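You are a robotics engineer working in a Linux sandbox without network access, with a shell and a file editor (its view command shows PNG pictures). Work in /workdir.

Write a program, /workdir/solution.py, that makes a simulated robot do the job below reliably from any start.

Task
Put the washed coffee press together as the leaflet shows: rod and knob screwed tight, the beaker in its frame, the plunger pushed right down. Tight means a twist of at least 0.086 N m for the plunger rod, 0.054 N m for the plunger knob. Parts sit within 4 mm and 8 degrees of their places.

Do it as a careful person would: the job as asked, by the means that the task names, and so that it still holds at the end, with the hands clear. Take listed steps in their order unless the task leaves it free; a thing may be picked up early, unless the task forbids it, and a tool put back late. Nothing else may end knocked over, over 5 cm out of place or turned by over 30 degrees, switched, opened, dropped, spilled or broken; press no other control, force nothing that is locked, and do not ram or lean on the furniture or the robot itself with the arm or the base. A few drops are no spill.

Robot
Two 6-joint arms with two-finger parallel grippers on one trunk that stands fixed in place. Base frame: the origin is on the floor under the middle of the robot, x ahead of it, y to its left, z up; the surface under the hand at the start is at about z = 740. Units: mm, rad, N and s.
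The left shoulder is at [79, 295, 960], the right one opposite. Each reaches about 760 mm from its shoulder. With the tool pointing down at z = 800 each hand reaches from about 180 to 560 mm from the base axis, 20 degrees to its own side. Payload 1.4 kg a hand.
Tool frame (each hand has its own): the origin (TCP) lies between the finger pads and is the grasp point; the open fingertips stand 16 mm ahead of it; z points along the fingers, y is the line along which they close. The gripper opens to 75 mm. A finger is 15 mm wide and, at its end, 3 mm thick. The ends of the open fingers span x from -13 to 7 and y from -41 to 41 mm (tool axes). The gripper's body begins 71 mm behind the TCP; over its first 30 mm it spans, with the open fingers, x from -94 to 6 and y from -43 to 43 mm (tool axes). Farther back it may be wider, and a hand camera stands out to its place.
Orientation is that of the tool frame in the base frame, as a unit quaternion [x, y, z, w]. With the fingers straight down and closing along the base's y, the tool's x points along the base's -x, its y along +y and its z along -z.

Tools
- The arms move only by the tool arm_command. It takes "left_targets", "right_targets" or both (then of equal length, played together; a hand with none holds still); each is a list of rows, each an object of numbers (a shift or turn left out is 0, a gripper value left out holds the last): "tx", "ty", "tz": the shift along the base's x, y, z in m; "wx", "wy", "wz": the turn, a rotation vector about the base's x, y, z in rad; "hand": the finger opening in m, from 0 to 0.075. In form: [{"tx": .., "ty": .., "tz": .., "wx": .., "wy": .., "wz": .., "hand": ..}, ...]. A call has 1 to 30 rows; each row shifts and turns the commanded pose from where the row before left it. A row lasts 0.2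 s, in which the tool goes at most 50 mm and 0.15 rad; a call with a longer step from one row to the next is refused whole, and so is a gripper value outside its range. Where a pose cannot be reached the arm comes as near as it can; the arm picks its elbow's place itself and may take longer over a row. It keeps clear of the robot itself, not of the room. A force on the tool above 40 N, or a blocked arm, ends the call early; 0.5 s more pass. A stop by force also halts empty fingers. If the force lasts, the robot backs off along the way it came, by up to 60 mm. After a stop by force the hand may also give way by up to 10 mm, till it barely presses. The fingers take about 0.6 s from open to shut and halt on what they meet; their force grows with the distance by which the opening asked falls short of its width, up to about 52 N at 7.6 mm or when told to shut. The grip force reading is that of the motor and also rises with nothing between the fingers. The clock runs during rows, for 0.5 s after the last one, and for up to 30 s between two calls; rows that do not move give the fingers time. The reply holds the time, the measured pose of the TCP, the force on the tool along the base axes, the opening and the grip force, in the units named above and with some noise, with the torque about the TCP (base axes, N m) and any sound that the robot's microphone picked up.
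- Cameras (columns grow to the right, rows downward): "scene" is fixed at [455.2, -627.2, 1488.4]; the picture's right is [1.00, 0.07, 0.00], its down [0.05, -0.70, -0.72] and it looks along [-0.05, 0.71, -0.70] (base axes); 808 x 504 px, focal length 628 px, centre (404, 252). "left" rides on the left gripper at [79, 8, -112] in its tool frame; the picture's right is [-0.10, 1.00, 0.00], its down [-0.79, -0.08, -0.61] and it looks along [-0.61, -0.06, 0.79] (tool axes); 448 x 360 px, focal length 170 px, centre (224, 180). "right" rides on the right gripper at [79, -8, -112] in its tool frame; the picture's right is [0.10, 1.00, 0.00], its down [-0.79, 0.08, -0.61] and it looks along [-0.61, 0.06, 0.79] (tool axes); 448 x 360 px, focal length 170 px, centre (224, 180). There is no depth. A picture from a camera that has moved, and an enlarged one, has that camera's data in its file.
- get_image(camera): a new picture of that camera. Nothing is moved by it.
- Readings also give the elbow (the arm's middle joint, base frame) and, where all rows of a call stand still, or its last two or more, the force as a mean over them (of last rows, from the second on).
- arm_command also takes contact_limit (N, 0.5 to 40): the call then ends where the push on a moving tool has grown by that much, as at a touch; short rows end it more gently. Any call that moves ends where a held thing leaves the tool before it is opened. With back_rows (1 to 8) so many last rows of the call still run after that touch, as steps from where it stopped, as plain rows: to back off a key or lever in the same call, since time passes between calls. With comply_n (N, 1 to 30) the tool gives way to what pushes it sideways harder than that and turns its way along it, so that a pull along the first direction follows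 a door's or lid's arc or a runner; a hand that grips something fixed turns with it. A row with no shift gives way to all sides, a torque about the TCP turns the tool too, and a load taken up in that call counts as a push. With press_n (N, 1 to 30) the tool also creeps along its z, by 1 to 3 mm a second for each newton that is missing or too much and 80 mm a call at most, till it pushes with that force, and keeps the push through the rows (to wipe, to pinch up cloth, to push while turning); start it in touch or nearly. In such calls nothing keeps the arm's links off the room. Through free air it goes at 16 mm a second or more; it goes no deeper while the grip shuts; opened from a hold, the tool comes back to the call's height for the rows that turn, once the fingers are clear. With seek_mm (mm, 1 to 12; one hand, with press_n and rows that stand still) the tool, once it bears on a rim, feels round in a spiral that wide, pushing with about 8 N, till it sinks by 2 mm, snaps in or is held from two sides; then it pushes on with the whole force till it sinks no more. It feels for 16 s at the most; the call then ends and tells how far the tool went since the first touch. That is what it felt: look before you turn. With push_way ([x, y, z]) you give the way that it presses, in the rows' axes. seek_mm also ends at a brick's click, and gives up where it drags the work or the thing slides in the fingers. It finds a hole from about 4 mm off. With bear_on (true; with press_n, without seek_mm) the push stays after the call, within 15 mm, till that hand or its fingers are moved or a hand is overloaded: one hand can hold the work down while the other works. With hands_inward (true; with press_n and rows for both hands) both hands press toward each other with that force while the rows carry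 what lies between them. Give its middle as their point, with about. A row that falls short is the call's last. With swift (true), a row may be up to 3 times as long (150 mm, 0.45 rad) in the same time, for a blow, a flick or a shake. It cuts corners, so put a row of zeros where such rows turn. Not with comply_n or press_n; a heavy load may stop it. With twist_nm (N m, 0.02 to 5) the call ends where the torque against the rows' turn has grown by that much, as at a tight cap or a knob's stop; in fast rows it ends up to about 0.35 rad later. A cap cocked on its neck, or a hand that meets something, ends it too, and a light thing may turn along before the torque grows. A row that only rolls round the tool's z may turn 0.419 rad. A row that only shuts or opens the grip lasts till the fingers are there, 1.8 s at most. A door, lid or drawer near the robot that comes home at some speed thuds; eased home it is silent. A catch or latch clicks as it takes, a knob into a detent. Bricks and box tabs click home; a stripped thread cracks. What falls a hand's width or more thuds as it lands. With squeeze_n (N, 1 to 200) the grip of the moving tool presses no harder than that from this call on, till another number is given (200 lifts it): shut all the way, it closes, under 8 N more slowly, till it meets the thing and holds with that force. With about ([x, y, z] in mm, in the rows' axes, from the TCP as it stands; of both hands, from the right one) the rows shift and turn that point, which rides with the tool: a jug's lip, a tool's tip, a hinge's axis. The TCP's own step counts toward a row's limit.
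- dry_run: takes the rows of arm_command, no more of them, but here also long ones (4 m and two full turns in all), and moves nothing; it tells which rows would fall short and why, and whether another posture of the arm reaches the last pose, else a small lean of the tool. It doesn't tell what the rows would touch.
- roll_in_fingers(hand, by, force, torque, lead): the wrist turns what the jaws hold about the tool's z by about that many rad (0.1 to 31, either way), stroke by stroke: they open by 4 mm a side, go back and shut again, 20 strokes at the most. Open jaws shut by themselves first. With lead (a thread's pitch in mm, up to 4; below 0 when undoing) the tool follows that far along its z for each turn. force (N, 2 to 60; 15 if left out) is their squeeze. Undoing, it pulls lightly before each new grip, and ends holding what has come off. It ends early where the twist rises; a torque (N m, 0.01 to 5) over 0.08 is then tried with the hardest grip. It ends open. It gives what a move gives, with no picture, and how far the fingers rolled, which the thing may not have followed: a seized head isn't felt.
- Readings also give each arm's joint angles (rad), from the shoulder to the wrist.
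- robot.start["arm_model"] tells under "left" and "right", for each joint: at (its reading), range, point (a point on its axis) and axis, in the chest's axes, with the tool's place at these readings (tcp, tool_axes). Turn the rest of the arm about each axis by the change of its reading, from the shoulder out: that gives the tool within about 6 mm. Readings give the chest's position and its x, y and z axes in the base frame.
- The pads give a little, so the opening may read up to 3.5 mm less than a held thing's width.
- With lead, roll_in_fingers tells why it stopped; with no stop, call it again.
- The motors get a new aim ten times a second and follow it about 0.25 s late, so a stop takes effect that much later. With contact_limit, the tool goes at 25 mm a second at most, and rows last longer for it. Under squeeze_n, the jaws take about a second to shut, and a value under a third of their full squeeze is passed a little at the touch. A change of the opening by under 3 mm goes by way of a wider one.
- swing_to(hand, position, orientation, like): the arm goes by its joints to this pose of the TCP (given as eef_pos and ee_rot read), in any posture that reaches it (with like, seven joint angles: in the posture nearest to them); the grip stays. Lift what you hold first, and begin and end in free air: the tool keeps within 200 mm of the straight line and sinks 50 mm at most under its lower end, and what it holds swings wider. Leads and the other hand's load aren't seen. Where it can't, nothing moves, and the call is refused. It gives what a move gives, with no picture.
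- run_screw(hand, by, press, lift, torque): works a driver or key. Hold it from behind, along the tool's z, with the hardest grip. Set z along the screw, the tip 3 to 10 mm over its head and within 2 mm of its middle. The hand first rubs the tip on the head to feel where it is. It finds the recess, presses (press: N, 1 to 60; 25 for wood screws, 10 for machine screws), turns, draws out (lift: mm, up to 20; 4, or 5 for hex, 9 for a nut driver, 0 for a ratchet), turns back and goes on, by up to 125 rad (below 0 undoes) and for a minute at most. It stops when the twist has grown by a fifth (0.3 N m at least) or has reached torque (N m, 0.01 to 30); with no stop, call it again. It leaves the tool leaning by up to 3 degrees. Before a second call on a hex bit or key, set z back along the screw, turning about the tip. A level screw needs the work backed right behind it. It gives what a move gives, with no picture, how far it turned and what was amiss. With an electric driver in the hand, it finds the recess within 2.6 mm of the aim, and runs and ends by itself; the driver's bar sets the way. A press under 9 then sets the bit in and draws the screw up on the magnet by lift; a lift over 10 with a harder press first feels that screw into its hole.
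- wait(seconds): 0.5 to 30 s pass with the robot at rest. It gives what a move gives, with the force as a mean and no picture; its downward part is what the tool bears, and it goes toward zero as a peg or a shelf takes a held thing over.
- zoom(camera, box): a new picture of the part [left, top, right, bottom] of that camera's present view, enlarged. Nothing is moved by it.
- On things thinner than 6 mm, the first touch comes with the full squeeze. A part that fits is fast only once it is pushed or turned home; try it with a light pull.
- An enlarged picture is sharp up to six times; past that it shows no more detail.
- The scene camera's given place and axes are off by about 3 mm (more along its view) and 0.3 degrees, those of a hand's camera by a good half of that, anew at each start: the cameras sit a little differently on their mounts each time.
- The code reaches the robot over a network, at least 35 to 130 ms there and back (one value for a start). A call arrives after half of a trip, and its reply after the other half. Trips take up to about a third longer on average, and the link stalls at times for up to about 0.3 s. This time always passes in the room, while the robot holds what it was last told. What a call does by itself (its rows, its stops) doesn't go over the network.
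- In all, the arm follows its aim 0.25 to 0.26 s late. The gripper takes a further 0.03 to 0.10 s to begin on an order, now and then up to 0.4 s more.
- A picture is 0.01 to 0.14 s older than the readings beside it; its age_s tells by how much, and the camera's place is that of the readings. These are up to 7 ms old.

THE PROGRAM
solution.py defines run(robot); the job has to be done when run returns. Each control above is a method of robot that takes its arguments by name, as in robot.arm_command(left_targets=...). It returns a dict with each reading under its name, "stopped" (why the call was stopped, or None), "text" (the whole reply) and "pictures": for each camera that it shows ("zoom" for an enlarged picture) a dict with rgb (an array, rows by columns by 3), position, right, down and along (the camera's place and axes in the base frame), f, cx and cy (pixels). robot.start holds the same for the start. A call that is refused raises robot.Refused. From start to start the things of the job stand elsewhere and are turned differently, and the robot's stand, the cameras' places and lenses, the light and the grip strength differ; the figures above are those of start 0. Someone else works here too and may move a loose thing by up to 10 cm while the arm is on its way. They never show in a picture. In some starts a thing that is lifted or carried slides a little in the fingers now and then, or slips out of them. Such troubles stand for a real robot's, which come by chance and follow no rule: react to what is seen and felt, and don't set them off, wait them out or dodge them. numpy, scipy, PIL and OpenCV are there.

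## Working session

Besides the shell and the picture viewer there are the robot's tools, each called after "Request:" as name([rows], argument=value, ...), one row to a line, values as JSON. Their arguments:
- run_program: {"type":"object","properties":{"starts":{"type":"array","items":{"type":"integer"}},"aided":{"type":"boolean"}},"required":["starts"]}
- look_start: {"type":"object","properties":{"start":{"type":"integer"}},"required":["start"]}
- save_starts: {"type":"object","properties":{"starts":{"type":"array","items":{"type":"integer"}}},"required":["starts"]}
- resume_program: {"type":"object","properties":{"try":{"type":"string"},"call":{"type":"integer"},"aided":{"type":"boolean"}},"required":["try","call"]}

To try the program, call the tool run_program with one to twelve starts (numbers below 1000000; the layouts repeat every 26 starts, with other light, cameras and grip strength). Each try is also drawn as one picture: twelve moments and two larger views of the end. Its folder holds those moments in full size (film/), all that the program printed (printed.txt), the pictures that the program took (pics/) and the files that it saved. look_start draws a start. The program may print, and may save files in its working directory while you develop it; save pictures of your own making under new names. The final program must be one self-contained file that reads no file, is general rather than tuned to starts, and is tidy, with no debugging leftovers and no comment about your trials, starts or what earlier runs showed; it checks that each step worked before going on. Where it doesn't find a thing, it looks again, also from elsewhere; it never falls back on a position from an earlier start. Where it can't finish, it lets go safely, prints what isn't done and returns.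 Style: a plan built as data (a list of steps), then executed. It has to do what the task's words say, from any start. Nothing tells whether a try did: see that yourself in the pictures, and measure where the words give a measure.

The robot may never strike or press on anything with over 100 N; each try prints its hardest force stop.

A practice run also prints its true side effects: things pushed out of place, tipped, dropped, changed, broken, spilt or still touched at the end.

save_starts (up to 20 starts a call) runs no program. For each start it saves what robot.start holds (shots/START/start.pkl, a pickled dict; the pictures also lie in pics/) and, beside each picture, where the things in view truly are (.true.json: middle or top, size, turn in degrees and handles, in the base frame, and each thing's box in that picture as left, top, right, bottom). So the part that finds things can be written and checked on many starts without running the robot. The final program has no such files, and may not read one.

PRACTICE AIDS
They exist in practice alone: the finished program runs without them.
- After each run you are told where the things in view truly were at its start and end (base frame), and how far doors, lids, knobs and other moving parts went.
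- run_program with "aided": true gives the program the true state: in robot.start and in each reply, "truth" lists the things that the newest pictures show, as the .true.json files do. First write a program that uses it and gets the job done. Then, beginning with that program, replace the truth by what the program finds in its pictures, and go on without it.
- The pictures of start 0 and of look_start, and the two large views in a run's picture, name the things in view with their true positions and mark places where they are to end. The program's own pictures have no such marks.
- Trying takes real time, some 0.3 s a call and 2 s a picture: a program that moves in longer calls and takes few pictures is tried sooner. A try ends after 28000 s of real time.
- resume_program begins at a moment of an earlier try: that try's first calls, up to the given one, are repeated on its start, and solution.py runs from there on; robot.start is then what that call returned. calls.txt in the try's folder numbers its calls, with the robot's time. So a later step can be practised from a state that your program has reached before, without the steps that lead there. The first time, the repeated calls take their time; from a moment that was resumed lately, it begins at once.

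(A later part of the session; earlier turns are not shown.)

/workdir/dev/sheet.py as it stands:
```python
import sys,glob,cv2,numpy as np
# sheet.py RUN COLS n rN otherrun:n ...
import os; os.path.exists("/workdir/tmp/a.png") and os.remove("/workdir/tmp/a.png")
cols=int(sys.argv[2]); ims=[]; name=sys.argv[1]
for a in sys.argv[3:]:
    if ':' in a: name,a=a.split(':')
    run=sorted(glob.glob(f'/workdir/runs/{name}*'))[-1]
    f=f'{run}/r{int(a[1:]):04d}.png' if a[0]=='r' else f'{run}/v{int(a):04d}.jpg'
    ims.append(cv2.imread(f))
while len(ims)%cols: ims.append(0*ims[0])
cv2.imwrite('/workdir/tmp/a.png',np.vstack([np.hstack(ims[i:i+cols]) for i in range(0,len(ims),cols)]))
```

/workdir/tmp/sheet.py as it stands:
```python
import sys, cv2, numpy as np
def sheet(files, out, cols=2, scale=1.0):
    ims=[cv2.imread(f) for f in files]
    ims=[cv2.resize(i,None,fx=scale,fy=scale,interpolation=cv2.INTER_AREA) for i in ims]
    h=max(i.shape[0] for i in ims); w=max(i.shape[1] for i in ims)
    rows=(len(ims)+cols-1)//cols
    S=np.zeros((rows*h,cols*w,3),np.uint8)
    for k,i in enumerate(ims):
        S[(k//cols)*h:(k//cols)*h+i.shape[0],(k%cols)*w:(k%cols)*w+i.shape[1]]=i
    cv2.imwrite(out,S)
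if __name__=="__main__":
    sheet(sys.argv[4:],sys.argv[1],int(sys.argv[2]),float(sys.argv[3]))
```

```bash
cd /workdir; cat src/h_job.py
```

```text
# ---------------------------------------------------------------- handling the parts

@dataclass
class Grip:
    """How a part is held: at which height and how far ahead of the TCP, how wide it is there, how hard.

    The hand leans by one of the tilts, and comes and goes the way (up, back).
    """
    height: float
    ahead: float
    width: float
    force: float
    opening: float = OPEN
    tilts: tuple = (0.26, 0.4, 0.55, 0.7, 0.1)
    way: tuple = (1, 0)

    def clear(self, distance):
        return distance * np.array(self.way)


@dataclass
class Fitting:
    """How a part goes onto another; heights are on the axis of that other one.

    The part's entry, a height on its own axis, is lined up with the mouth within tolerance and dipped in.
    The hand then takes it further by slide, and its foot ends at seat. The cameras take in span round the mouth.
    """
    part: str
    onto: str
    mouth: float
    seat: float
    dip: float
    tolerance: float
    entry: float = 0.0
    slide: float = 0.0
    span: float = 45.0


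GRIPS = {
    "cross plate": Grip(12.5, 10, 8, 25, opening=34),
    "mesh disc": Grip(0.5, 9, 60, 15),
    "spring plate": Grip(1.5, 9, 59, 15),
    "rod": Grip(128, 2, 6, 200, opening=30),
    "lid": Grip(32, 9, 18.4, 25, opening=44, tilts=(0.4, 0.55, 0.26, 0.7)),
    "knob": Grip(12.5, 8, 26.4, 35, opening=52),
    "plunger": Grip(158.5, 5, 26.4, 200, opening=52, tilts=(0.55, 0.7, 0.4, 0.9, 1.1, 1.25)),
    "beaker": Grip(86, 8, 66, 35, tilts=(1.27, 1.15, 1.38), way=(0, 1)),
}
SURVEY = ((310, 140, 1010, -0.2, 0.3), (340, 200, 1010, -0.3, 0.75), (320, 260, 1000, 0.2, 0.45),
          (330, 60, 980, -0.5, 0.6), (400, 230, 980, -0.7, 0.5), (260, 200, 980, -0.5, 0.1))


class Job(Planner):
    """The steps of the job."""

    def seek(self, things, enough=1.4):
        """Looks over the table from one place after another till all the things have been seen well."""
        for round_, (x, y, z, yaw, tilt) in enumerate(SURVEY):
            for arm in self.arms:
                if arm.held or all(thing.merit > enough for thing in things) and (round_ > 0 or self.board):
                    continue
                self.retire(self.other(arm))
                self.travel(arm, pointing([x, y * arm.outward, z], yaw * arm.outward, tilt))
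                for box in TILES:
                    view = self.snap(arm, box)
                    for thing in self.standing(things):
                        self.track(arm, view, thing)
                    self.spot(arm, view, [thing for thing in things if thing.merit > enough], 70)
                    self.spot(arm, view, [thing for thing in things if thing.merit <= enough])
                    if self.things["frame"].known and self.things["frame"].handle is None:
                        view.pose = arm.eye
                        self.find_handle(view)
        missing = [thing.name for thing in things if not thing.known]
        if missing:
            raise Trouble("could not find the " + ", the ".join(missing))

    def survey(self):
        self.seek(list(self.things.values()))
        mesh, rod = (self.things[name].foot for name in ("mesh disc", "rod"))
        self.board = [(*place[:2], 62, TABLE + 8) for place in np.linspace(mesh, rod, 4)]
        self.board += [(*self.things[name].foot[:2], 26, TABLE + 18) for name in ("mesh disc", "spring plate")]

    # ---- taking and leaving

    def grasp(self, thing, foot, tilt):
        """A tool pose that holds the thing, were its foot there; it is still to be turned about the upright."""
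        grip = GRIPS[thing.name]
        return pointing(foot + Z * grip.height, 0, tilt) @ frame(-Z * grip.ahead)

    def delivery(self, arm, thing, tool, goal, near, slide):
        """The best turn of a tool pose that holds a thing at the goal, slides it down and leaves it, as (cost, pose)."""
        grip = GRIPS[thing.name]
        gap = self.gauge(arm, grip.width + 10, [thing, *near], (thing, inv(tool) @ frame(goal)), alone=True)
        return self.stance(arm, tool, goal, gap, [(30, 0), (-slide, 0), grip.clear(45) - [slide, 0]])

    def choose_grasp(self, thing, goal, near, slide):
        """The arm and tool pose that best take the thing, and then can put its foot at the goal."""
        grip, best = GRIPS[thing.name], (np.inf, None, None)
        for arm, (rank, tilt) in product(self.arms, enumerate(grip.tilts)):
            if arm.held or 0.3 * rank > best[0]:
                continue
            gap = self.gauge(arm, grip.opening, [thing], alone=True)
            cost, pose = self.stance(arm, self.grasp(thing, thing.foot, tilt), thing.foot, gap, [(30, 0), grip.clear(55)])
            if cost + 0.3 * rank < best[0]:
                cost += 0.3 * rank + self.delivery(arm, thing, self.grasp(thing, goal, tilt), goal, near, slide)[0]
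                best = min(best, (cost, arm, pose), key=lambda choice: choice[0])
        if best[1] is None:
            raise Trouble(f"no way to take the {thing.name}")
        return best[1:]

    def relocate(self, arm, thing):
        """Searches for a thing that is not where it was: first from where the arm is, then over the whole table."""
        thing.merit = 0.0
        if not self.spot(arm, self.snap(arm, [74, 0, 374, 241]), [thing], 130):
            thing.known = False
            self.seek([thing], 0.7)

    def pick(self, thing, goal, near=(), slide=0.0):
        """Takes a thing up so that it can be brought to the goal; gives the arm that holds it."""
        grip = GRIPS[thing.name]
        for _ in range(5):
            if thing.holder:
                return thing.holder
            arm, pose = self.choose_grasp(thing, goal, near, slide)
            offset = inv(frame(thing.foot)) @ pose
            self.retire(self.other(arm))
            self.travel(arm, lifted(pose, *grip.clear(55)))
            arm.grip(grip.opening)
            if not self.look(arm, thing)[0]:
                self.relocate(arm, thing)
                continue
            arm.glide(lifted(frame(thing.foot) @ offset, *grip.clear(12 + 20 * grip.way[1])))
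            if self.look(arm, thing)[0]:
                arm.reach(frame(thing.foot) @ offset)
                self.close_on(arm, thing)
            if not thing.holder:
                arm.grip(grip.opening)
                arm.glide(lifted(frame(thing.foot) @ offset, *grip.clear(55)))
        raise Trouble(f"could not take the {thing.name}")

    def close_on(self, arm, thing):
        """Shuts the fingers on a thing and lifts it, if it comes along."""
        grip = GRIPS[thing.name]
        arm.grip(0, grip.force)
        if not self.between(arm, thing):
            return
        local, place = inv(arm.tool) @ thing.pose, thing.foot
        local[1, 3] -= apply(local, Z * grip.height)[1]
        thing.put(local, [1.5, 0.8, 1.5, 0.02, 0.05, 0.02], arm)
        arm.held = thing
        arm.glide(lifted(arm.tool, 30), 6)
        if not self.between(arm, thing):
            arm.held = None
            thing.stand(place, 3, thing)

    @staticmethod
    def between(arm, thing):
        """Whether the fingers stand as wide as the thing."""
        return -4 < arm.opening - GRIPS[thing.name].width < 2

    def release(self, arm):
        thing = arm.held
        arm.send([arm.rest()])
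        arm.grip(min(GRIPS[thing.name].width + 18, OPEN))
        arm.held = None

    @staticmethod
    def upright(arm):
        """The tool pose that stands an arm's load upright on its foot."""
        return spun(arm.tool, arm.held.foot, lean_between(arm.held.axis, Z))

    def carry(self, arm, goal, near=(), slide=0.0):
        """Brings an arm's load, upright, to a little above the place where its foot is to be."""
        thing = arm.held
        tool = frame(goal - thing.foot) @ self.upright(arm)
        pose = self.delivery(arm, thing, tool, goal, near, slide)[1]
        if pose is None:
            raise Trouble(f"no way to bring the {thing.name} to its place")
        self.travel(arm, lifted(pose, 30))

    def lower(self, arm, place, push=0.0):
        """Takes an arm's load down, upright, till its foot is at a place; the push sets in on the way."""
        thing = arm.held
        path = arm.line(arm.tool, frame(place - thing.foot) @ self.upright(arm), 5)
        if path is None:
            raise Trouble(f"the {arm.side} arm cannot lower the {thing.name}")
        arm.follow(path, np.linspace(0, push, len(path)), learn=False)

    def set_down(self, arm, place):
        thing = arm.held
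        self.carry(arm, place)
        self.look(arm, thing)
        self.lower(arm, place - Z * 2)
        place = thing.foot
        self.release(arm)
        thing.stand(place, 2, thing)
        arm.glide(lifted(arm.tool, *GRIPS[thing.name].clear(45)))
        if not self.look(arm, thing)[0]:
            raise Trouble(f"the {thing.name} does not stand where it was put")

    # ---- putting one part on another

    def watch(self, eyes, arm, target, fit, covered=False):
        """Measures an arm's load and its target with the cameras of the eyes; a covered target need not show."""
        thing = arm.held
        for span in (fit.span, 200):
            seen = np.any([self.look(eye, target, thing, near=target.point(fit.mouth), span=span) for eye in eyes], 0)
            if not self.between(arm, thing):
                raise Trouble(f"the {thing.name} is out of the hand")
            if seen[1] and (seen[0] or covered):
                return
            self.belief.loosen(target.index, spread(3, 0, 0) * ~seen[0])
            self.belief.loosen(thing.index, spread(3, 3, 0.1) * ~seen[1])
        raise Trouble(f"lost sight of the {thing.name} or the {target.name}")

    def align(self, arm, target, fit, hover=9.0):
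        """Holds the load so that a turn of the shoulder alone takes its entry to the mouth; gives how far it is above."""
        thing = arm.held
        for _ in range(12):
            self.watch([self.other(arm), arm], arm, target, fit)
            point, goal = thing.point(fit.entry), target.point(fit.mouth)
            way, lean = arm.posture.jacobian(point)[:3, 1], lean_between(thing.axis, target.axis)
            above = (point - goal)[2]
            miss = norm(point - goal - way * above / way[2])
            if norm(lean) > 0.04 or miss > 5 or not 3 < above < hover + 7:
                arm.glide(frame(goal + way * hover / way[2] - point) @ spun(arm.tool, point, lean), 6)
            elif miss > fit.tolerance:
                arm.trim(point, goal, way, fit.tolerance / 2)
            else:
                return above
        raise Trouble(f"could not line the {thing.name} up")

    def entered(self, eyes, arm, target, fit):
        """Whether the entry of an arm's load is seen to be dipped into the target's mouth."""
        thing = arm.held
        self.belief.loosen(target.index, spread(2, 0, 0))
        self.belief.loosen(thing.index, [0.5, 0.2, 0.5, 0.01, 0.03, 0.01])
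        self.watch(eyes, arm, target, fit, covered=True)
        offset = thing.point(fit.entry) - target.point(fit.mouth)
        inside = offset[2] < -0.6 * fit.dip and norm(offset[:2]) < 7 and thing.axis[2] > 0.99
        if inside:
            target.stand(thing.point(fit.entry), 1.5, thing)
        return inside

    def present(self, thing, target, fit):
        """Holds a thing over its target, with the other hand's camera looking on; gives the arm that holds it."""
        arm = self.pick(thing, target.point(fit.mouth - fit.entry), [target], fit.slide)
        watcher = self.other(arm)
        self.retire(watcher)
        self.carry(arm, target.point(fit.mouth - fit.entry), [target], fit.slide)
        self.look(arm, thing, target)
        points = np.array([target.point(fit.mouth + up) + out for up in (-8, 0, 10, 25) for out in (0 * X, 8 * X, -8 * X, 8 * Y, -8 * Y)])
        self.travel(watcher, self.lookout(watcher, points, [target], points[0] - arm.eye[:3, 3]))
        self.orient(watcher, target)
        return arm

    def insert(self, fit):
        """Takes a part and dips it onto or into its target; gives the arm that holds it, the part and the target.

        The last bit is a turn of the shoulder alone: the other joints stick meanwhile, which makes that way true.
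        """
        thing, target = self.things[fit.part], self.things[fit.onto]
        arm = self.present(thing, target, fit)
        for _ in range(4):
            descent = self.align(arm, target, fit) + fit.dip + 3
            shoulder = np.eye(6)[1] / -arm.posture.jacobian(thing.point(fit.entry))[2, 1]
            arm.follow([arm.true_angles + shoulder * down for down in np.linspace(0, descent, 9)[1:]], learn=False)
            for again in (True, False):
                if self.entered([self.other(arm), arm], arm, target, fit):
                    return arm, thing, target
                if again:
                    arm.wiggle(thing.point(fit.entry), 3)
            arm.glide(lifted(arm.tool, 14), 6)
        raise Trouble(f"the {thing.name} does not go onto the {target.name}")

    def seat(self, eyes, thing, base, height, doubt):
        """Measures how high a thing sits on a base that was just let go."""
        base.stand(base.foot, 2, base)
        thing.mount(base, height, spread(0.25, doubt, 0.01))
        if not np.any([self.look(eye, base, thing, near=thing.foot) for eye in eyes], 0)[1]:
            raise Trouble(f"the {thing.name} is not seen on the {base.name}")
        return (thing.foot - base.foot)[2]

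    def leave(self, arm, base, fit, doubt=2.0):
        """Lets a part go, draws the hand off, and adds the part to its base if it is seen at its seat."""
        thing = arm.held
        self.release(arm)
        thing.mount(base, fit.seat, spread(0.25, doubt, 0.01))
        arm.glide(lifted(arm.tool, *GRIPS[thing.name].clear(max(45, base.point(base.height + 35)[2] - arm.tool[2, 3]))))
        if self.seat(self.arms, thing, base, fit.seat, doubt) > fit.seat + 1.25 * doubt:
            raise Trouble(f"the {thing.name} is not down on the {base.name}")
        self.join(base, thing, fit.seat)

    @staticmethod
    def join(base, thing, height):
        base.parts.update({name: height + foot for name, foot in thing.parts.items()})
        thing.known = False

    @staticmethod
    def stroke(arm, path, push):
        """Turns through true joint angles, pushing down harder towards the end; gives the twist there."""
        arm.send(arm.leads(path, np.interp(np.arange(len(path))[::-1], [3, 7], [push, 7])), swift=True)
        twist = arm.twist
        arm.send([arm.rest()])
        return twist

    def choose_winding(self, thing, base):
        """The arm and tool pose that turn a thing on its base with the longest strokes."""
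        best = 0.0, None, None
        for tilt, arm in product((0.26, 0.4, 0.55, 0.7), self.arms):
            gap = self.gauge(arm, GRIPS[thing.name].width + 18, [thing, base], alone=True)
            pose = self.stance(arm, self.grasp(thing, thing.foot, tilt), thing.foot, gap, [(45, 0)])[1]
            if pose is not None:
                angle = np.ptp(self.sweep(arm, pose, thing.foot, gap, arm.swing(pose, thing.foot)))
                best = max(best, (angle - tilt + 0.3 * (norm(arm.tool[:3, 3] - pose[:3, 3]) < 80), arm, pose), key=lambda way: way[0])
        if best[1] is None:
            raise Trouble(f"no way to turn the {thing.name}")
        return best[1:]

    # ---- the steps

    def make_room(self):
        """Stands the cross plate where both hands can work on it."""
        base = self.things["cross plate"]
        place = self.free_place(base)
        if norm(place - base.foot) > 1:
            self.set_down(self.pick(base, place), place)

    def stack(self, fit):
        """Lays a part over the stud or the rod, takes it down as far as the hand can go, and lets it settle."""
        arm, thing, base = self.insert(fit)
        if fit.slide:
            self.lower(arm, base.point(fit.mouth - fit.entry - fit.slide))
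        self.leave(arm, base, fit, 2 + fit.slide / 40)

    def start_thread(self, fit):
        """Sets a part on its thread, turns it back and then forward as far as the hand can, and lets it go."""
        arm, thing, base = self.insert(fit)
        self.retire(self.other(arm))
        tool, centre, middle = self.upright(arm), thing.foot, arm.swing(arm.tool, thing.foot)
        first, last = self.sweep(arm, tool, centre, self.gauge(arm, arm.opening + 18, [thing, base]), middle)
        arm.follow(arm.arc(tool, centre, min(first, last + 2.4)), 3, learn=False)
        self.stroke(arm, arm.arc(tool, centre, last), 7)
        if not self.entered([arm], arm, base, fit):
            raise Trouble(f"the {thing.name} has come off the thread")
        height = (thing.foot - base.foot)[2]
        self.release(arm)
        thing.mount(base, height, spread(0.25, 1.5, 0.01))
        arm.follow(arm.arc(self.grasp(thing, thing.foot, np.arccos(-tool[2, 2])), thing.foot, middle))
        arm.glide(lifted(arm.tool, 40))

    def tighten(self, fit, tight, push):
        """Screws a part down, stroke by stroke, till it is at its seat and the twist has grown by more than tight."""
        thing, base, grip = self.things[fit.part], self.things[fit.onto], GRIPS[fit.part]
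        arm, pose = self.choose_winding(thing, base)
        offset, middle = inv(frame(thing.foot)) @ pose, arm.swing(pose, thing.foot)
        self.retire(self.other(arm))
        self.travel(arm, lifted(pose, 40))
        arm.grip(grip.width + 18)
        height, twists, turned = self.seat([arm], thing, base, (thing.foot - base.foot)[2], 1.0), [], 0.0
        arm.glide(frame(thing.foot) @ offset)
        while turned < 80 and len(twists) < 70:
            first, last = self.sweep(arm, frame(thing.foot) @ offset, thing.foot, self.gauge(arm, arm.opening, [thing, base]), middle)
            arm.follow(arm.arc(frame(thing.foot) @ offset, thing.foot, first), swift=True)
            height = self.seat([arm], thing, base, height, 1.0)
            pose = arm.swung(frame(thing.foot) @ offset, thing.foot, first)
            if norm(difference(pose, arm.tool)[:3]) > 2.5:
                arm.reach(pose, 2.5)
            arm.grip(0, grip.force)
            if not self.between(arm, thing):
                raise Trouble(f"the fingers missed the {thing.name}")
            twists.append(self.stroke(arm, arm.arc(arm.tool, thing.point(grip.height), last), push))
            turned += first - last
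            arm.grip(grip.width + 18)
            if height < fit.seat + 1.5 and len(twists) > 4 and twists[-1] - np.median(twists[:6]) > 1.25 * tight:
                arm.follow(arm.arc(frame(thing.foot) @ offset, thing.foot, middle), swift=True)
                arm.glide(lifted(arm.tool, 40))
                self.seat([arm], thing, base, fit.seat, 1.0)
                self.join(base, thing, fit.seat)
                return
        raise Trouble(f"the {thing.name} does not get tight")

    def sink_plunger(self, fit, push):
        """Puts the plunger into the beaker and pushes it to the bottom; the lid stays behind on the rim."""
        self.things[fit.part].name = "plunger"
        arm, plunger, beaker = self.insert(fit)
        self.lower(arm, beaker.point(fit.seat), push)
        plunger.parts["lid"] = fit.mouth - 13 - fit.seat
        beaker.stand(plunger.foot, 2, plunger)
        self.leave(arm, beaker, fit)

    def frame_beaker(self, fit, push):
        """Stands the beaker, with all that is in it, in the frame."""
        arm, beaker, holder = self.insert(fit)
        self.lower(arm, holder.point(fit.seat), push)
        holder.stand(beaker.foot, 2, beaker)
        self.leave(arm, holder, fit)

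    # ---- when a step goes wrong

    def recover(self):
        """Opens an empty hand, notes what has been lost, and takes both hands up a little."""
        for arm in self.arms:
            with suppress(Trouble, self.robot.Refused):
                arm.send([arm.rest()])
                if arm.held and not self.between(arm, arm.held):
                    arm.held.stand(arm.held.foot, 30)
                    arm.held = None
                if not arm.held:
                    arm.grip(min(arm.opening + 18, OPEN))
                if arm.held or self.gauge(arm, arm.opening)(arm.true_angles) < 10:
                    arm.glide(lifted(arm.tool, 20), 6)

    def attempt(self, step, arguments):
        """Does a step, anew if it goes wrong; gives what was wrong the last time if it never works."""
        for _ in range(4):
            try:
                return step(self, *arguments)
            except (Trouble, self.robot.Refused) as trouble:
                reason = str(trouble)
                self.recover()
        return reason
```

```bash
cd /workdir; cat dev/harness.py dev/hooks.py dev/dev_solution.py dev/lg.sh dev/ed.py; cat solution.py
```

```text
"""Development wrapper: logs, overlays, checkpoints."""
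import sys,pickle,os,traceback,time
import numpy as np,cv2
import press as P
np.set_printoptions(precision=1,suppress=True,linewidth=200)
class Rec:
    def __init__(s,robot): s.r=robot; s.n=0; s.start=robot.start; s.Refused=robot.Refused; s.last=None; s.truth={}; s.clock=0
    def __getattr__(s,name):
        if name.startswith('__'): raise AttributeError(name)
        def f(**k):
            s.n+=1; r=getattr(s.r,name)(**k); s.last=r; s.clock=r.get('clock',s.clock)
            if r.get('truth'): s.truth.update({t['name']:t for t in r['truth']})
            if r.get('stopped'): log('STOP',r['stopped'])
            for l in r['text'].split('\n'):
                if any(w in l for w in('sound','heard','short','thud','click','crack','slid')): log('  TEXT',l[:200])
            return r
        return f
rec=None; views=[]
def log(*a): print(f'[{rec.n if rec else 0}]',*a,file=open('log.txt','a'))
def wrap(cls,name,after=None,before=None):
    f=getattr(cls,name)
    def g(s,*a,**k):
        if before: before(s,*a,**k)
        r=f(s,*a,**k)
        if after: after(r,s,*a,**k)
        return r
    setattr(cls,name,g)
fits=[]
wrap(P.View,'fit',lambda r,s,*a:fits.append((s,r)))
def draw(view,fit,col):
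    if fit is None: return
    for u,w in zip(view.project(fit.points),fit.weights): cv2.circle(view.over,tuple(np.round(u*4).astype(int).tolist()),3,col if w>.4 else (255,0,0),-1,cv2.LINE_AA,2)
def flush():
    while views:
        v=views.pop(); cv2.imwrite(f'v{v.n:04d}.jpg',v.over[...,::-1],[1,92])
def snapped(v,s,arm,box):
    flush(); v.n=rec.n; v.over=v.rgb.copy(); cv2.putText(v.over,f'{rec.n} {arm.side[0]}',(3,14),0,.5,(255,255,0)); views.append(v); cv2.imwrite(f'r{v.n:04d}.png',v.rgb[...,::-1])
    if DUMP:
        robot=s.robot; s.robot=None
        for a in s.arms: a.robot=None
        pickle.dump((s,arm.side,dict(rgb=v.rgb,f=v.focal,cx=v.centre[0]+.5,cy=v.centre[1]+.5)),open(f's{v.n:04d}.pkl','wb')); attach(s,robot)
wrap(P.Scene,'snap',snapped); DUMP=True
sur=[0]
wrap(P.Belief,'surprise',lambda r,*a:sur.__setitem__(0,r))
pre={}
def tracked(ok,s,arm,view,t):
    f=max([f for v,f in fits if f],key=lambda f:f.quality,default=None); draw(view,f,(0,255,0) if ok else (0,160,255))
    if not ok or VERBOSE: log(f'   {arm.side[0]} {t.name[:6]}',('ok' if ok else 'NO'),f'q{f.quality:.2f} n{len(f.points)} s{sur[0]:.1f}' if f else '-',f'sd{pre["sd"]:.1f}',t.foot-pre['p'] if ok else '')
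def pretrack(s,arm,view,t): fits.clear(); sur[0]=-1; pre.update(p=t.foot,sd=s.doubt(arm,t)[1])
wrap(P.Scene,'track',tracked,pretrack); VERBOSE=True
def spotted(r,s,arm,view,things,roam=0):
    if things: log('   spot',arm.side[0],[(t.name[:6],*t.foot[:2].round().astype(int).tolist(),round(float(t.merit),1)) for t in r])
wrap(P.Scene,'spot',spotted)
def attach(job,robot):
    job.robot=robot
    for a in job.arms: a.robot=robot
def save(job,i):
    robot=job.robot; attach(job,None); pickle.dump((job,i,rec.n),open(f'step{i}.pkl','wb')); attach(job,robot)
def run(robot,resume=None,stop=99,extra=None):
    global rec
    rec=Rec(robot); first=0
    if resume: job,first,rec.n=pickle.load(open(resume,'rb')); attach(job,rec)
    else: job=P.Job(rec)
    if isinstance(first,str): first=99
    try:
        for i,(_,step,*args) in list(enumerate(P.PLAN))[first:stop]:
            save(job,i); log('STEP',i,_,'t',rec.clock,time.strftime('%H:%M:%S')); why=job.attempt(step,args)
            if why: raise P.Trouble(why)
        save(job,min(stop,len(P.PLAN))); log('END',rec.clock,time.strftime('%H:%M:%S'))
        if extra: extra(job)
    except Exception as e: log('FAIL',traceback.format_exc()); print(f'[{rec.n}]',repr(e))
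    flush()
from harness import *
import harness as H
from press import *
D=[1,1,1,57,57,57]
wrap(Job,'choose_grasp',lambda r,s,t,*a:log('grasp',t.name,r[0].side,'tilt %.2f'%np.arccos(-r[1][2,2]),r[0].solve(r[1])*57.3))
wrap(Arm,'grip',lambda r,s,o,*a,**k:log('  grip',s.side[0],o,'->',s.opening))
wrap(Arm,'glide',lambda r,s,g,*a,**k:log('  glide',s.side[0],'miss',difference(g,s.tool)*D))
st={}
wrap(Arm,'nudge',lambda r,s,d:log('  nudge',(d*1e3)[2:5],((s.angles-st['q'])*1e3)),lambda s,d:st.update(q=s.angles))
wrap(Arm,'wiggle',lambda r,s,*d:log('wiggle'))
wrap(Planner,'travel',lambda r,s,a,g:log('  travel',a.side[0],g[:3,3],'miss',difference(g,a.tool)*D))
wrap(Job,'watch',lambda r,s,e,a,t,m,**k:log(' rel',a.held.point(m.entry)-t.point(m.mouth),'lean',lean_between(a.held.axis,t.axis)[:2]*57.3))
wrap(Job,'align',lambda r,s,*a:log('aligned %.1f'%r))
wrap(Job,'seat',lambda r,s,e,t,b,*a:log('seat',t.name,'%.1f'%r,b.foot[:2],'off',difference(s.grasp(t,t.foot,0)@frame(Z*GRIPS[t.name].ahead),e[0].tool@frame(Z*GRIPS[t.name].ahead))[:3] if len(e)==1 else ''))
_st=Job.stroke
def stroke(s,a,path,p):
    r=_st(a,path,p); log('stroke %.1f twist %.2f'%(abs(path[0]-path[-1])[5],r)); return r
Job.stroke=stroke
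wrap(Job,'relocate',None,lambda s,a,t:log('RELOCATE',t.name))
wrap(Job,'insert',lambda r,s,t,*a,**k:log('inserted'))
wrap(Job,'recover',None,lambda s:log('RECOVER',repr(sys.exc_info()[1]),[f.name for f in traceback.extract_tb(sys.exc_info()[2])][1:]))
import sys; sys.path.insert(0,'/workdir/dev')
import harness as H, hooks
def run(robot): H.run(robot)
#!/bin/sh
# lg.sh RUN [from-call [to-call]] : the log without the routine lines
f=$(ls -d /workdir/runs/$1* | tail -1)/log.txt
awk -v a=${2:-0} -v b=${3:-99999} '{n=$1; gsub(/[][]/,"",n); if (n+0>=a && n+0<=b) print}' $f | grep -v -E "${SKIP:-^\[[0-9]+\]   +(nudge|grip|glide|travel|[lr] [a-z ]+ ok|spot)|\]  rel}" | sed -E 's/ +/ /g' | cut -c1-${W:-170}
def sub(f,a,b):
    f='/workdir/'+f; s=open(f).read(); assert s.count(a)==1,(f,a,s.count(a)); open(f,'w').write(s.replace(a,b))
def span(f,a,b,new):
    f='/workdir/'+f; s=open(f).read(); assert s.count(a)==1,(f,a,s.count(a)); i=s.index(a); j=s.index(b,i+1) if b else len(s); open(f,'w').write(s[:i]+new+s[j:])
A,B,C,D,E,F,G,H,Z=['src/'+n+'.py' for n in 'a_geometry b_shapes c_vision d_belief e_arm f_scene g_plan h_job z_run'.split()]
import sys; sys.path.insert(0,'/workdir/dev')
import harness as H, hooks, which
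from press import *
def beaker(job): job.attempt(Job.frame_beaker,(BEAKER,4))
def pinch(job):
    for name in ('mesh disc','spring plate'):
        t=job.things[name]; place=job.free_place(t)
        arm=job.pick(t,place); job.carry(arm,place); job.look(arm,t); job.lower(arm,place+Z*10); p=t.foot; job.release(arm); t.rest=0; t.stand(p,3,t)
        arm.glide(lifted(arm.tool,30)); H.log('seen',job.look(arm,t))
        for ahead,push,tilt in ((15,3,.26),(15,6,.26),(15,6,.1),(15,10,.4)):
            GRIPS[name].ahead=ahead
            pose=arm.swung(job.grasp(t,t.foot,tilt),t.foot,arm.swing(arm.tool,t.foot))
            arm.grip(75); arm.glide(lifted(pose,8)); job.look(arm,t); pose=arm.swung(job.grasp(t,t.foot,tilt),t.foot,arm.swing(arm.tool,t.foot))
            arm.reach(lifted(pose,4)); arm.follow(arm.line(arm.tool,pose,3),push,learn=False); H.log('down',difference(pose,arm.tool)[:3],arm.support)
            job.snap(arm,[112,60,336,240])
            job.close_on(arm,t); H.log('PINCH',name,ahead,push,tilt,bool(t.holder),arm.opening)
            if t.holder:
                H.log('seen',job.look(arm,t),t.local[:3,3],t.axis); job.lower(arm,place+Z*3); p=t.foot; job.release(arm); t.stand(p,3,t)
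            arm.glide(lifted(arm.tool,25)); job.look(arm,t)
def run(robot):
    s=which.start(robot)
    if s in(3,4): H.run(robot,stop=1,extra=beaker)
    elif s==7: H.run(robot,stop=1,extra=pinch)
    else: H.run(robot)
```

```bash
cd /workdir; ls runs | tail -20; dev/lg.sh 031_start7 | head -60; tail -5 runs/031_start7*/calls.txt | cut -c1-400
```

```text
023_start4
024_start4
024_start7
024_start9
025_start4
025_start7
025_start9
026_start4
027_start4
028_start4
029_start4
030_start12
030_start4
030_start5
030_start9
031_start12
031_start3
031_start5
031_start7
031_start9
[0] STEP 0 find the parts t 0 20:46:06
[20] END 80.6 20:48:50
[20] grasp mesh disc left tilt 0.26 [-18.1 31.8 115.6 18.4 -4.4 -16.8]
[40] seen [True]
[46] down [ 0.9 -0.3 -1.2] 4.0
[49] PINCH mesh disc 15 3 0.26 True 57.5
[50] seen [True] [-0.6 0.2 17.1] [ 0. -0. 1.]
[60] down [ 2. -1.2 -0.4] 7.2
[63] STOP stopped in row 4 (left hand): the held thing left the tool; the commanded pose is now the measured one
[63] FAIL Traceback (most recent call last):
 File "/workdir/dev/harness.py", line 70, in run
 if extra: extra(job)
 ~~~~~^^^^^
 File "solution.py", line 16, in pinch
 job.close_on(arm,t); H.log('PINCH',name,ahead,push,tilt,bool(t.holder),arm.opening)
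 ~~~~~~~~~~~~^^^^^^^
 File "/workdir/dev/press.py", line 1338, in close_on
 arm.glide(lifted(arm.tool, 30), 6)
 ~~~~~~~~~^^^^^^^^^^^^^^^^^^^^^^^^^
 File "/workdir/dev/harness.py", line 24, in g
 r=f(s,*a,**k)
 File "/workdir/dev/press.py", line 759, in glide
 self.follow(path, **options)
 ~~~~~~~~~~~^^^^^^^^^^^^^^^^^
 File "/workdir/dev/press.py", line 728, in follow
 self.send(aims + [aims[-1]] * 2 + [end + self.drag.mean(0) + self.bearing(end, np.max(push))], swift)
 ~~~~~~~~~^^^^^^^^^^^^^^^^^^^^^^^^^^^^^^^^^^^^^^^^^^^^^^^^^^^^^^^^^^^^^^^^^^^^^^^^^^^^^^^^^^^^^^^^^^^^
 File "/workdir/dev/press.py", line 698, in send
 self.command(rows[first:first + 30], swift=swift)
 ~~~~~~~~~~~~^^^^^^^^^^^^^^^^^^^^^^^^^^^^^^^^^^^^^
 File "/workdir/dev/press.py", line 683, in command
 raise Trouble(f"the {self.side} arm {reply['stopped']}")
press.Trouble: the left arm stopped in row 4 (left hand): the held thing left the tool; the commanded pose is now the measured one

59 156.0 s arm_command
60 157.8 s arm_command
61 157.9 s zoom
62 160.4 s arm_command
63 161.7 s arm_command
```

```bash
cd /workdir; dev/lg.sh 031_start5 | head -150
```

```text
[0] STEP 0 find the parts t 0 20:46:07
[35] STEP 1 stand the cross plate within reach of both hands t 129.2 20:49:55
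[35] grasp cross plate right tilt 0.26 [ 28.6 34.1 112.8 22.2 -10.2 -42.3]
[55] STEP 2 lay the mesh disc on the cross plate t 171.5 20:50:40
[55] grasp mesh disc left tilt 0.26 [-32.9 29.4 119.7 16.6 -4.4 -16.8]
[72] r knob NO - sd5.3 
[88] aligned 11.7
[90] r cross NO q0.23 n93 s-1.0 sd2.0 
[91] l cross NO q0.21 n72 s-1.0 sd2.2 
[91] inserted
[95] l cross NO q0.15 n84 s-1.0 sd2.9 
[96] r cross NO q0.19 n103 s-1.0 sd1.3 
[96] seat mesh disc 2.3 [293.1 -67.9] off 
[96] STEP 3 lay the spring plate on the mesh disc t 229.4 20:51:57
[96] grasp spring plate left tilt 0.40 [-28.5 38.8 104.3 15.1 -7. -17. ]
[131] aligned 9.8
[134] inserted
[139] seat spring plate 3.3 [290.3 -64.4] off 
[139] STEP 4 set the rod on its thread t 293.7 20:53:19
[139] grasp rod left tilt 0.40 [-24.2 44.4 66.8 45.8 0. 0. ]
[181] aligned 10.9
[184] inserted
[189] stroke 2.3 twist 0.09
[190] l cross NO q0.35 n345 s-1.0 sd3.7 
[194] STEP 5 screw the rod tight t 387.0 20:55:31
[198] seat rod 12.8 [290.9 -65.9] off [ 0.2 0.7 -39.8]
[201] seat rod 13.1 [290. -64.8] off [ 0.1 1.7 -0.4]
[204] stroke 3.0 twist 0.04
[207] seat rod 12.9 [289.7 -65.6] off [-0.6 -0. -0.8]
[210] stroke 3.0 twist 0.07
[213] seat rod 12.4 [289.1 -66. ] off [-0.2 -0.5 -1. ]
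[216] stroke 3.0 twist 0.07
[219] seat rod 11.9 [288.1 -65.5] off [-1.2 1.3 -0.7]
[222] stroke 3.0 twist 0.08
[225] seat rod 11.3 [287.7 -65.9] off [ 0.3 -1. -0.6]
[228] stroke 3.0 twist 0.08
[231] seat rod 10.7 [286.2 -65.2] off [-1.1 1. -1.1]
[234] stroke 3.0 twist 0.06
[237] seat rod 10.3 [286. -66.2] off [ 0.2 -0.3 -0.8]
[240] stroke 3.0 twist 0.04
[243] seat rod 9.8 [285.3 -67. ] off [-0.7 0. -0.5]
[246] stroke 3.0 twist 0.10
[249] seat rod 9.3 [285.1 -67.4] off [-0.5 -0.4 -1.2]
[252] stroke 3.0 twist 0.08
[255] seat rod 8.7 [284.5 -67.4] off [-1.1 -0.6 0.3]
[258] stroke 3.0 twist 0.08
[261] seat rod 8.1 [283.9 -67.8] off [-0.8 -0.3 -0. ]
[264] stroke 3.0 twist 0.12
[267] seat rod 7.7 [283.6 -68.1] off [-1.3 -0.6 -0.7]
[270] stroke 3.0 twist 0.26
[274] seat rod 6.5 [286.3 -72.2] off [ 2.5 -5. -35.6]
[274] STEP 6 slide the lid onto the rod t 548.9 20:59:14
[274] grasp lid right tilt 0.55 [ 8.2 44.4 92.6 17.3 18.9 34. ]
[285] RECOVER Trouble('the right arm falls short of its goal') ['stack', 'g', 'insert', 'present', 'pick', 'reach']
[290] grasp lid right tilt 0.55 [ 8.3 44.7 92.1 17.6 18.9 33.9]
[296] r lid NO q0.39 n143 s4.8 sd1.6 
[298] grasp lid right tilt 0.55 [ 8.3 44.6 92.1 17.5 18.9 33.9]
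[302] r lid NO q0.55 n166 s4.6 sd1.8 
[302] RELOCATE lid
[303] grasp lid right tilt 0.55 [ 8.3 44.8 91.9 17.7 18.9 33.9]
[313] RECOVER Trouble('the right arm falls short of its goal') ['stack', 'g', 'insert', 'present', 'pick', 'reach']
[318] grasp lid right tilt 0.55 [ 8.3 44.9 91.6 17.8 18.9 33.9]
[324] r lid NO q0.18 n149 s-1.0 sd1.5 
[326] grasp lid right tilt 0.55 [ 8.3 45. 91.4 17.9 18.9 33.9]
[330] r lid NO q0.12 n166 s-1.0 sd1.7 
[330] RELOCATE lid
[331] grasp lid right tilt 0.55 [ 0.5 52.9 76. 28.5 -22.6 -42.8]
[336] STOP stopped in row 4 (right hand): the force on the tool passed its limit at 40 N (the readings are from after the stop); the commanded pose is now the measured on
[336] RECOVER Trouble('the right arm stopped in row 4 (right hand): the force on the tool passed its limit at 40 N (the readings are from after the stop); the commanded p
[341] grasp lid right tilt 0.55 [ 0.4 53.1 75.5 28.8 -22.6 -42.8]
[345] r lid NO q0.42 n166 s6.3 sd1.8 
[345] RELOCATE lid
[346] grasp lid right tilt 0.55 [ -0.1 55.1 71.7 30.6 -22.6 -42.7]
[372] l cross NO q0.37 n398 s4.9 sd0.3 
[373] r cross NO q0.52 n473 s8.1 sd1.1 
[374] l cross NO q0.40 n397 s4.9 sd3.0 
[375] r cross NO q0.52 n481 s6.8 sd3.1 
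[375] RECOVER Trouble('lost sight of the lid or the cross plate') ['stack', 'g', 'insert', 'g', 'align', 'g', 'watch']
[379] FAIL Traceback (most recent call last):
 File "/workdir/dev/harness.py", line 68, in run
 if why: raise P.Trouble(why)
 ^^^^^^^^^^^^^^^^^^^^
press.Trouble: lost sight of the lid or the cross plate
```

```bash
cd /workdir; SKIP=nudge dev/lg.sh 031_start5 274 345 | head -120; python3 dev/sheet.py 031_start5 4 $(ls runs/031_start5/ | grep -E '^v0(2[789]|3[0-3])' | sed 's/v0//; s/.jpg//' | head -16)
```

```text
[274] l cross ok q0.49 n344 s2.8 sd2.9 [ 2.8 -4.1 0. ]
[274] l rod ok q0.66 n81 s1.1 sd0.9 [-0.3 -0. -0.5]
[274] seat rod 6.5 [286.3 -72.2] off [ 2.5 -5. -35.6]
[274] STEP 6 slide the lid onto the rod t 548.9 20:59:14
[274] grasp lid right tilt 0.55 [ 8.2 44.4 92.6 17.3 18.9 34. ]
[277] travel r [ 545.8 -260.7 834.7] miss [-1.5 2.9 -1.9 -0.3 0.5 0.4]
[278] grip r 44 -> 44.1
[279] r lid ok q0.57 n169 s2.4 sd2.7 [ 1.2 1. -0. ]
[280] glide r miss [ -4. -1.2 -20.9 -0.7 1.7 -0.2]
[281] r lid ok q0.54 n165 s2.4 sd1.7 [ 0.4 0.3 -0. ]
[282] glide r miss [-27.4 -10.8 -36.2 -3.7 7.6 1.8]
[283] glide r miss [-28.1 -10.8 -35.8 -3.8 7.5 1.8]
[284] glide r miss [-27.4 -10.6 -34.5 -3.7 7.2 1.7]
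[285] glide r miss [-27. -10.7 -33.6 -3.7 7.1 1.7]
[285] RECOVER Trouble('the right arm falls short of its goal') ['stack', 'g', 'insert', 'present', 'pick', 'reach']
[287] grip l 41.8 -> 41.7
[289] grip r 62.1 -> 62.2
[290] glide r miss [14. 2.5 20.9 0.8 -3.9 -0.1]
[290] grasp lid right tilt 0.55 [ 8.3 44.7 92.1 17.6 18.9 33.9]
[292] travel r [ 547.4 -259.5 834.6] miss [18.5 8. 26.9 3. -4.8 -0.8]
[293] grip r 44 -> 44.0
[294] r lid ok q0.45 n163 s1.0 sd1.8 [-0.2 -0.1 -0. ]
[295] glide r miss [14. 3.4 13.7 0.9 -3.2 -0.6]
[296] r lid NO q0.39 n143 s4.8 sd1.6 
[297] grip r 44 -> 44.0
[298] glide r miss [ 3.3 1.6 5.7 0.4 -1.4 0. ]
[298] grasp lid right tilt 0.55 [ 8.3 44.6 92.1 17.5 18.9 33.9]
[300] travel r [ 547.2 -259.5 834.6] miss [ 4.2 2.6 7.8 0.4 -1. 0.1]
[301] grip r 44 -> 44.0
[302] r lid NO q0.55 n166 s4.6 sd1.8 
[302] RELOCATE lid
[303] spot r [('lid', 552, -262, 1.1)]
[303] grasp lid right tilt 0.55 [ 8.3 44.8 91.9 17.7 18.9 33.9]
[305] travel r [ 548. -259.8 834.6] miss [ 2.9 2.4 3.9 0.4 -0.9 0. ]
[306] grip r 44 -> 44.0
[307] r lid ok q0.55 n165 s3.0 sd1.0 [ 0.3 -0.1 -0. ]
[308] glide r miss [ -9.2 -9.2 -19.1 -3.3 2.5 0. ]
[309] r lid ok q0.52 n165 s3.3 sd1.6 [ 0.4 0. -0. ]
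[310] glide r miss [-32.9 -15.5 -35.4 -4.9 8.6 1. ]
[311] glide r miss [-30.8 -16. -34. -4.8 8. 1. ]
[312] glide r miss [-31.2 -15.3 -33.3 -5. 8.2 1.2]
[313] glide r miss [-31. -15.7 -32. -5.1 8.2 1.5]
[313] RECOVER Trouble('the right arm falls short of its goal') ['stack', 'g', 'insert', 'present', 'pick', 'reach']
[315] grip l 59.7 -> 59.8
[317] grip r 62.0 -> 62.2
[318] glide r miss [14.7 5.6 19.4 2. -3.9 -0.5]
[318] grasp lid right tilt 0.55 [ 8.3 44.9 91.6 17.8 18.9 33.9]
[320] travel r [ 548.8 -259.9 834.6] miss [30.6 17.6 39.2 5.8 -7.5 -1.8]
[321] grip r 44 -> 44.1
[322] r lid ok q0.51 n115 s2.3 sd1.7 [ 0.5 -0. -0. ]
[323] glide r miss [ 4.9 4.5 17.2 1.7 -2. -0.2]
[324] r lid NO q0.18 n149 s-1.0 sd1.5 
[325] grip r 44 -> 44.1
[326] glide r miss [ 9.4 2.9 6.6 0.7 -2.1 -0.1]
[326] grasp lid right tilt 0.55 [ 8.3 45. 91.4 17.9 18.9 33.9]
[328] travel r [ 549.3 -259.9 834.5] miss [ 4.8 3. 5.2 0.8 -1.2 -0.4]
[329] grip r 44 -> 44.1
[330] r lid NO q0.12 n166 s-1.0 sd1.7 
[330] RELOCATE lid
[331] spot r [('lid', 584, -255, 1.0)]
[331] grasp lid right tilt 0.55 [ 0.5 52.9 76. 28.5 -22.6 -42.8]
[333] travel r [ 580.5 -258.9 834.7] miss [14.1 3.3 28. 1.3 -3.1 -1.6]
[334] grip r 44 -> 44.1
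[335] r lid ok q0.43 n169 s1.4 sd2.5 [ 1.2 -0.7 -0. ]
[336] STOP stopped in row 4 (right hand): the force on the tool passed its limit at 40 N (the readings are from after the stop); the commanded pose is now the measured on
[336] RECOVER Trouble('the right arm stopped in row 4 (right hand): the force on the tool passed its limit at 40 N (the readings are from after the stop); the commanded p
[338] grip l 75.0 -> 74.5
[340] grip r 62.1 -> 62.0
[341] glide r miss [ 7. 1.9 3.6 0.8 -1.4 -0.5]
[341] grasp lid right tilt 0.55 [ 0.4 53.1 75.5 28.8 -22.6 -42.8]
[343] travel r [ 581.6 -259.6 834.6] miss [13.4 2.3 22.8 0.8 -3.4 -0.2]
[344] grip r 44 -> 44.1
[345] r lid NO q0.42 n166 s6.3 sd1.8 
[345] RELOCATE lid
```

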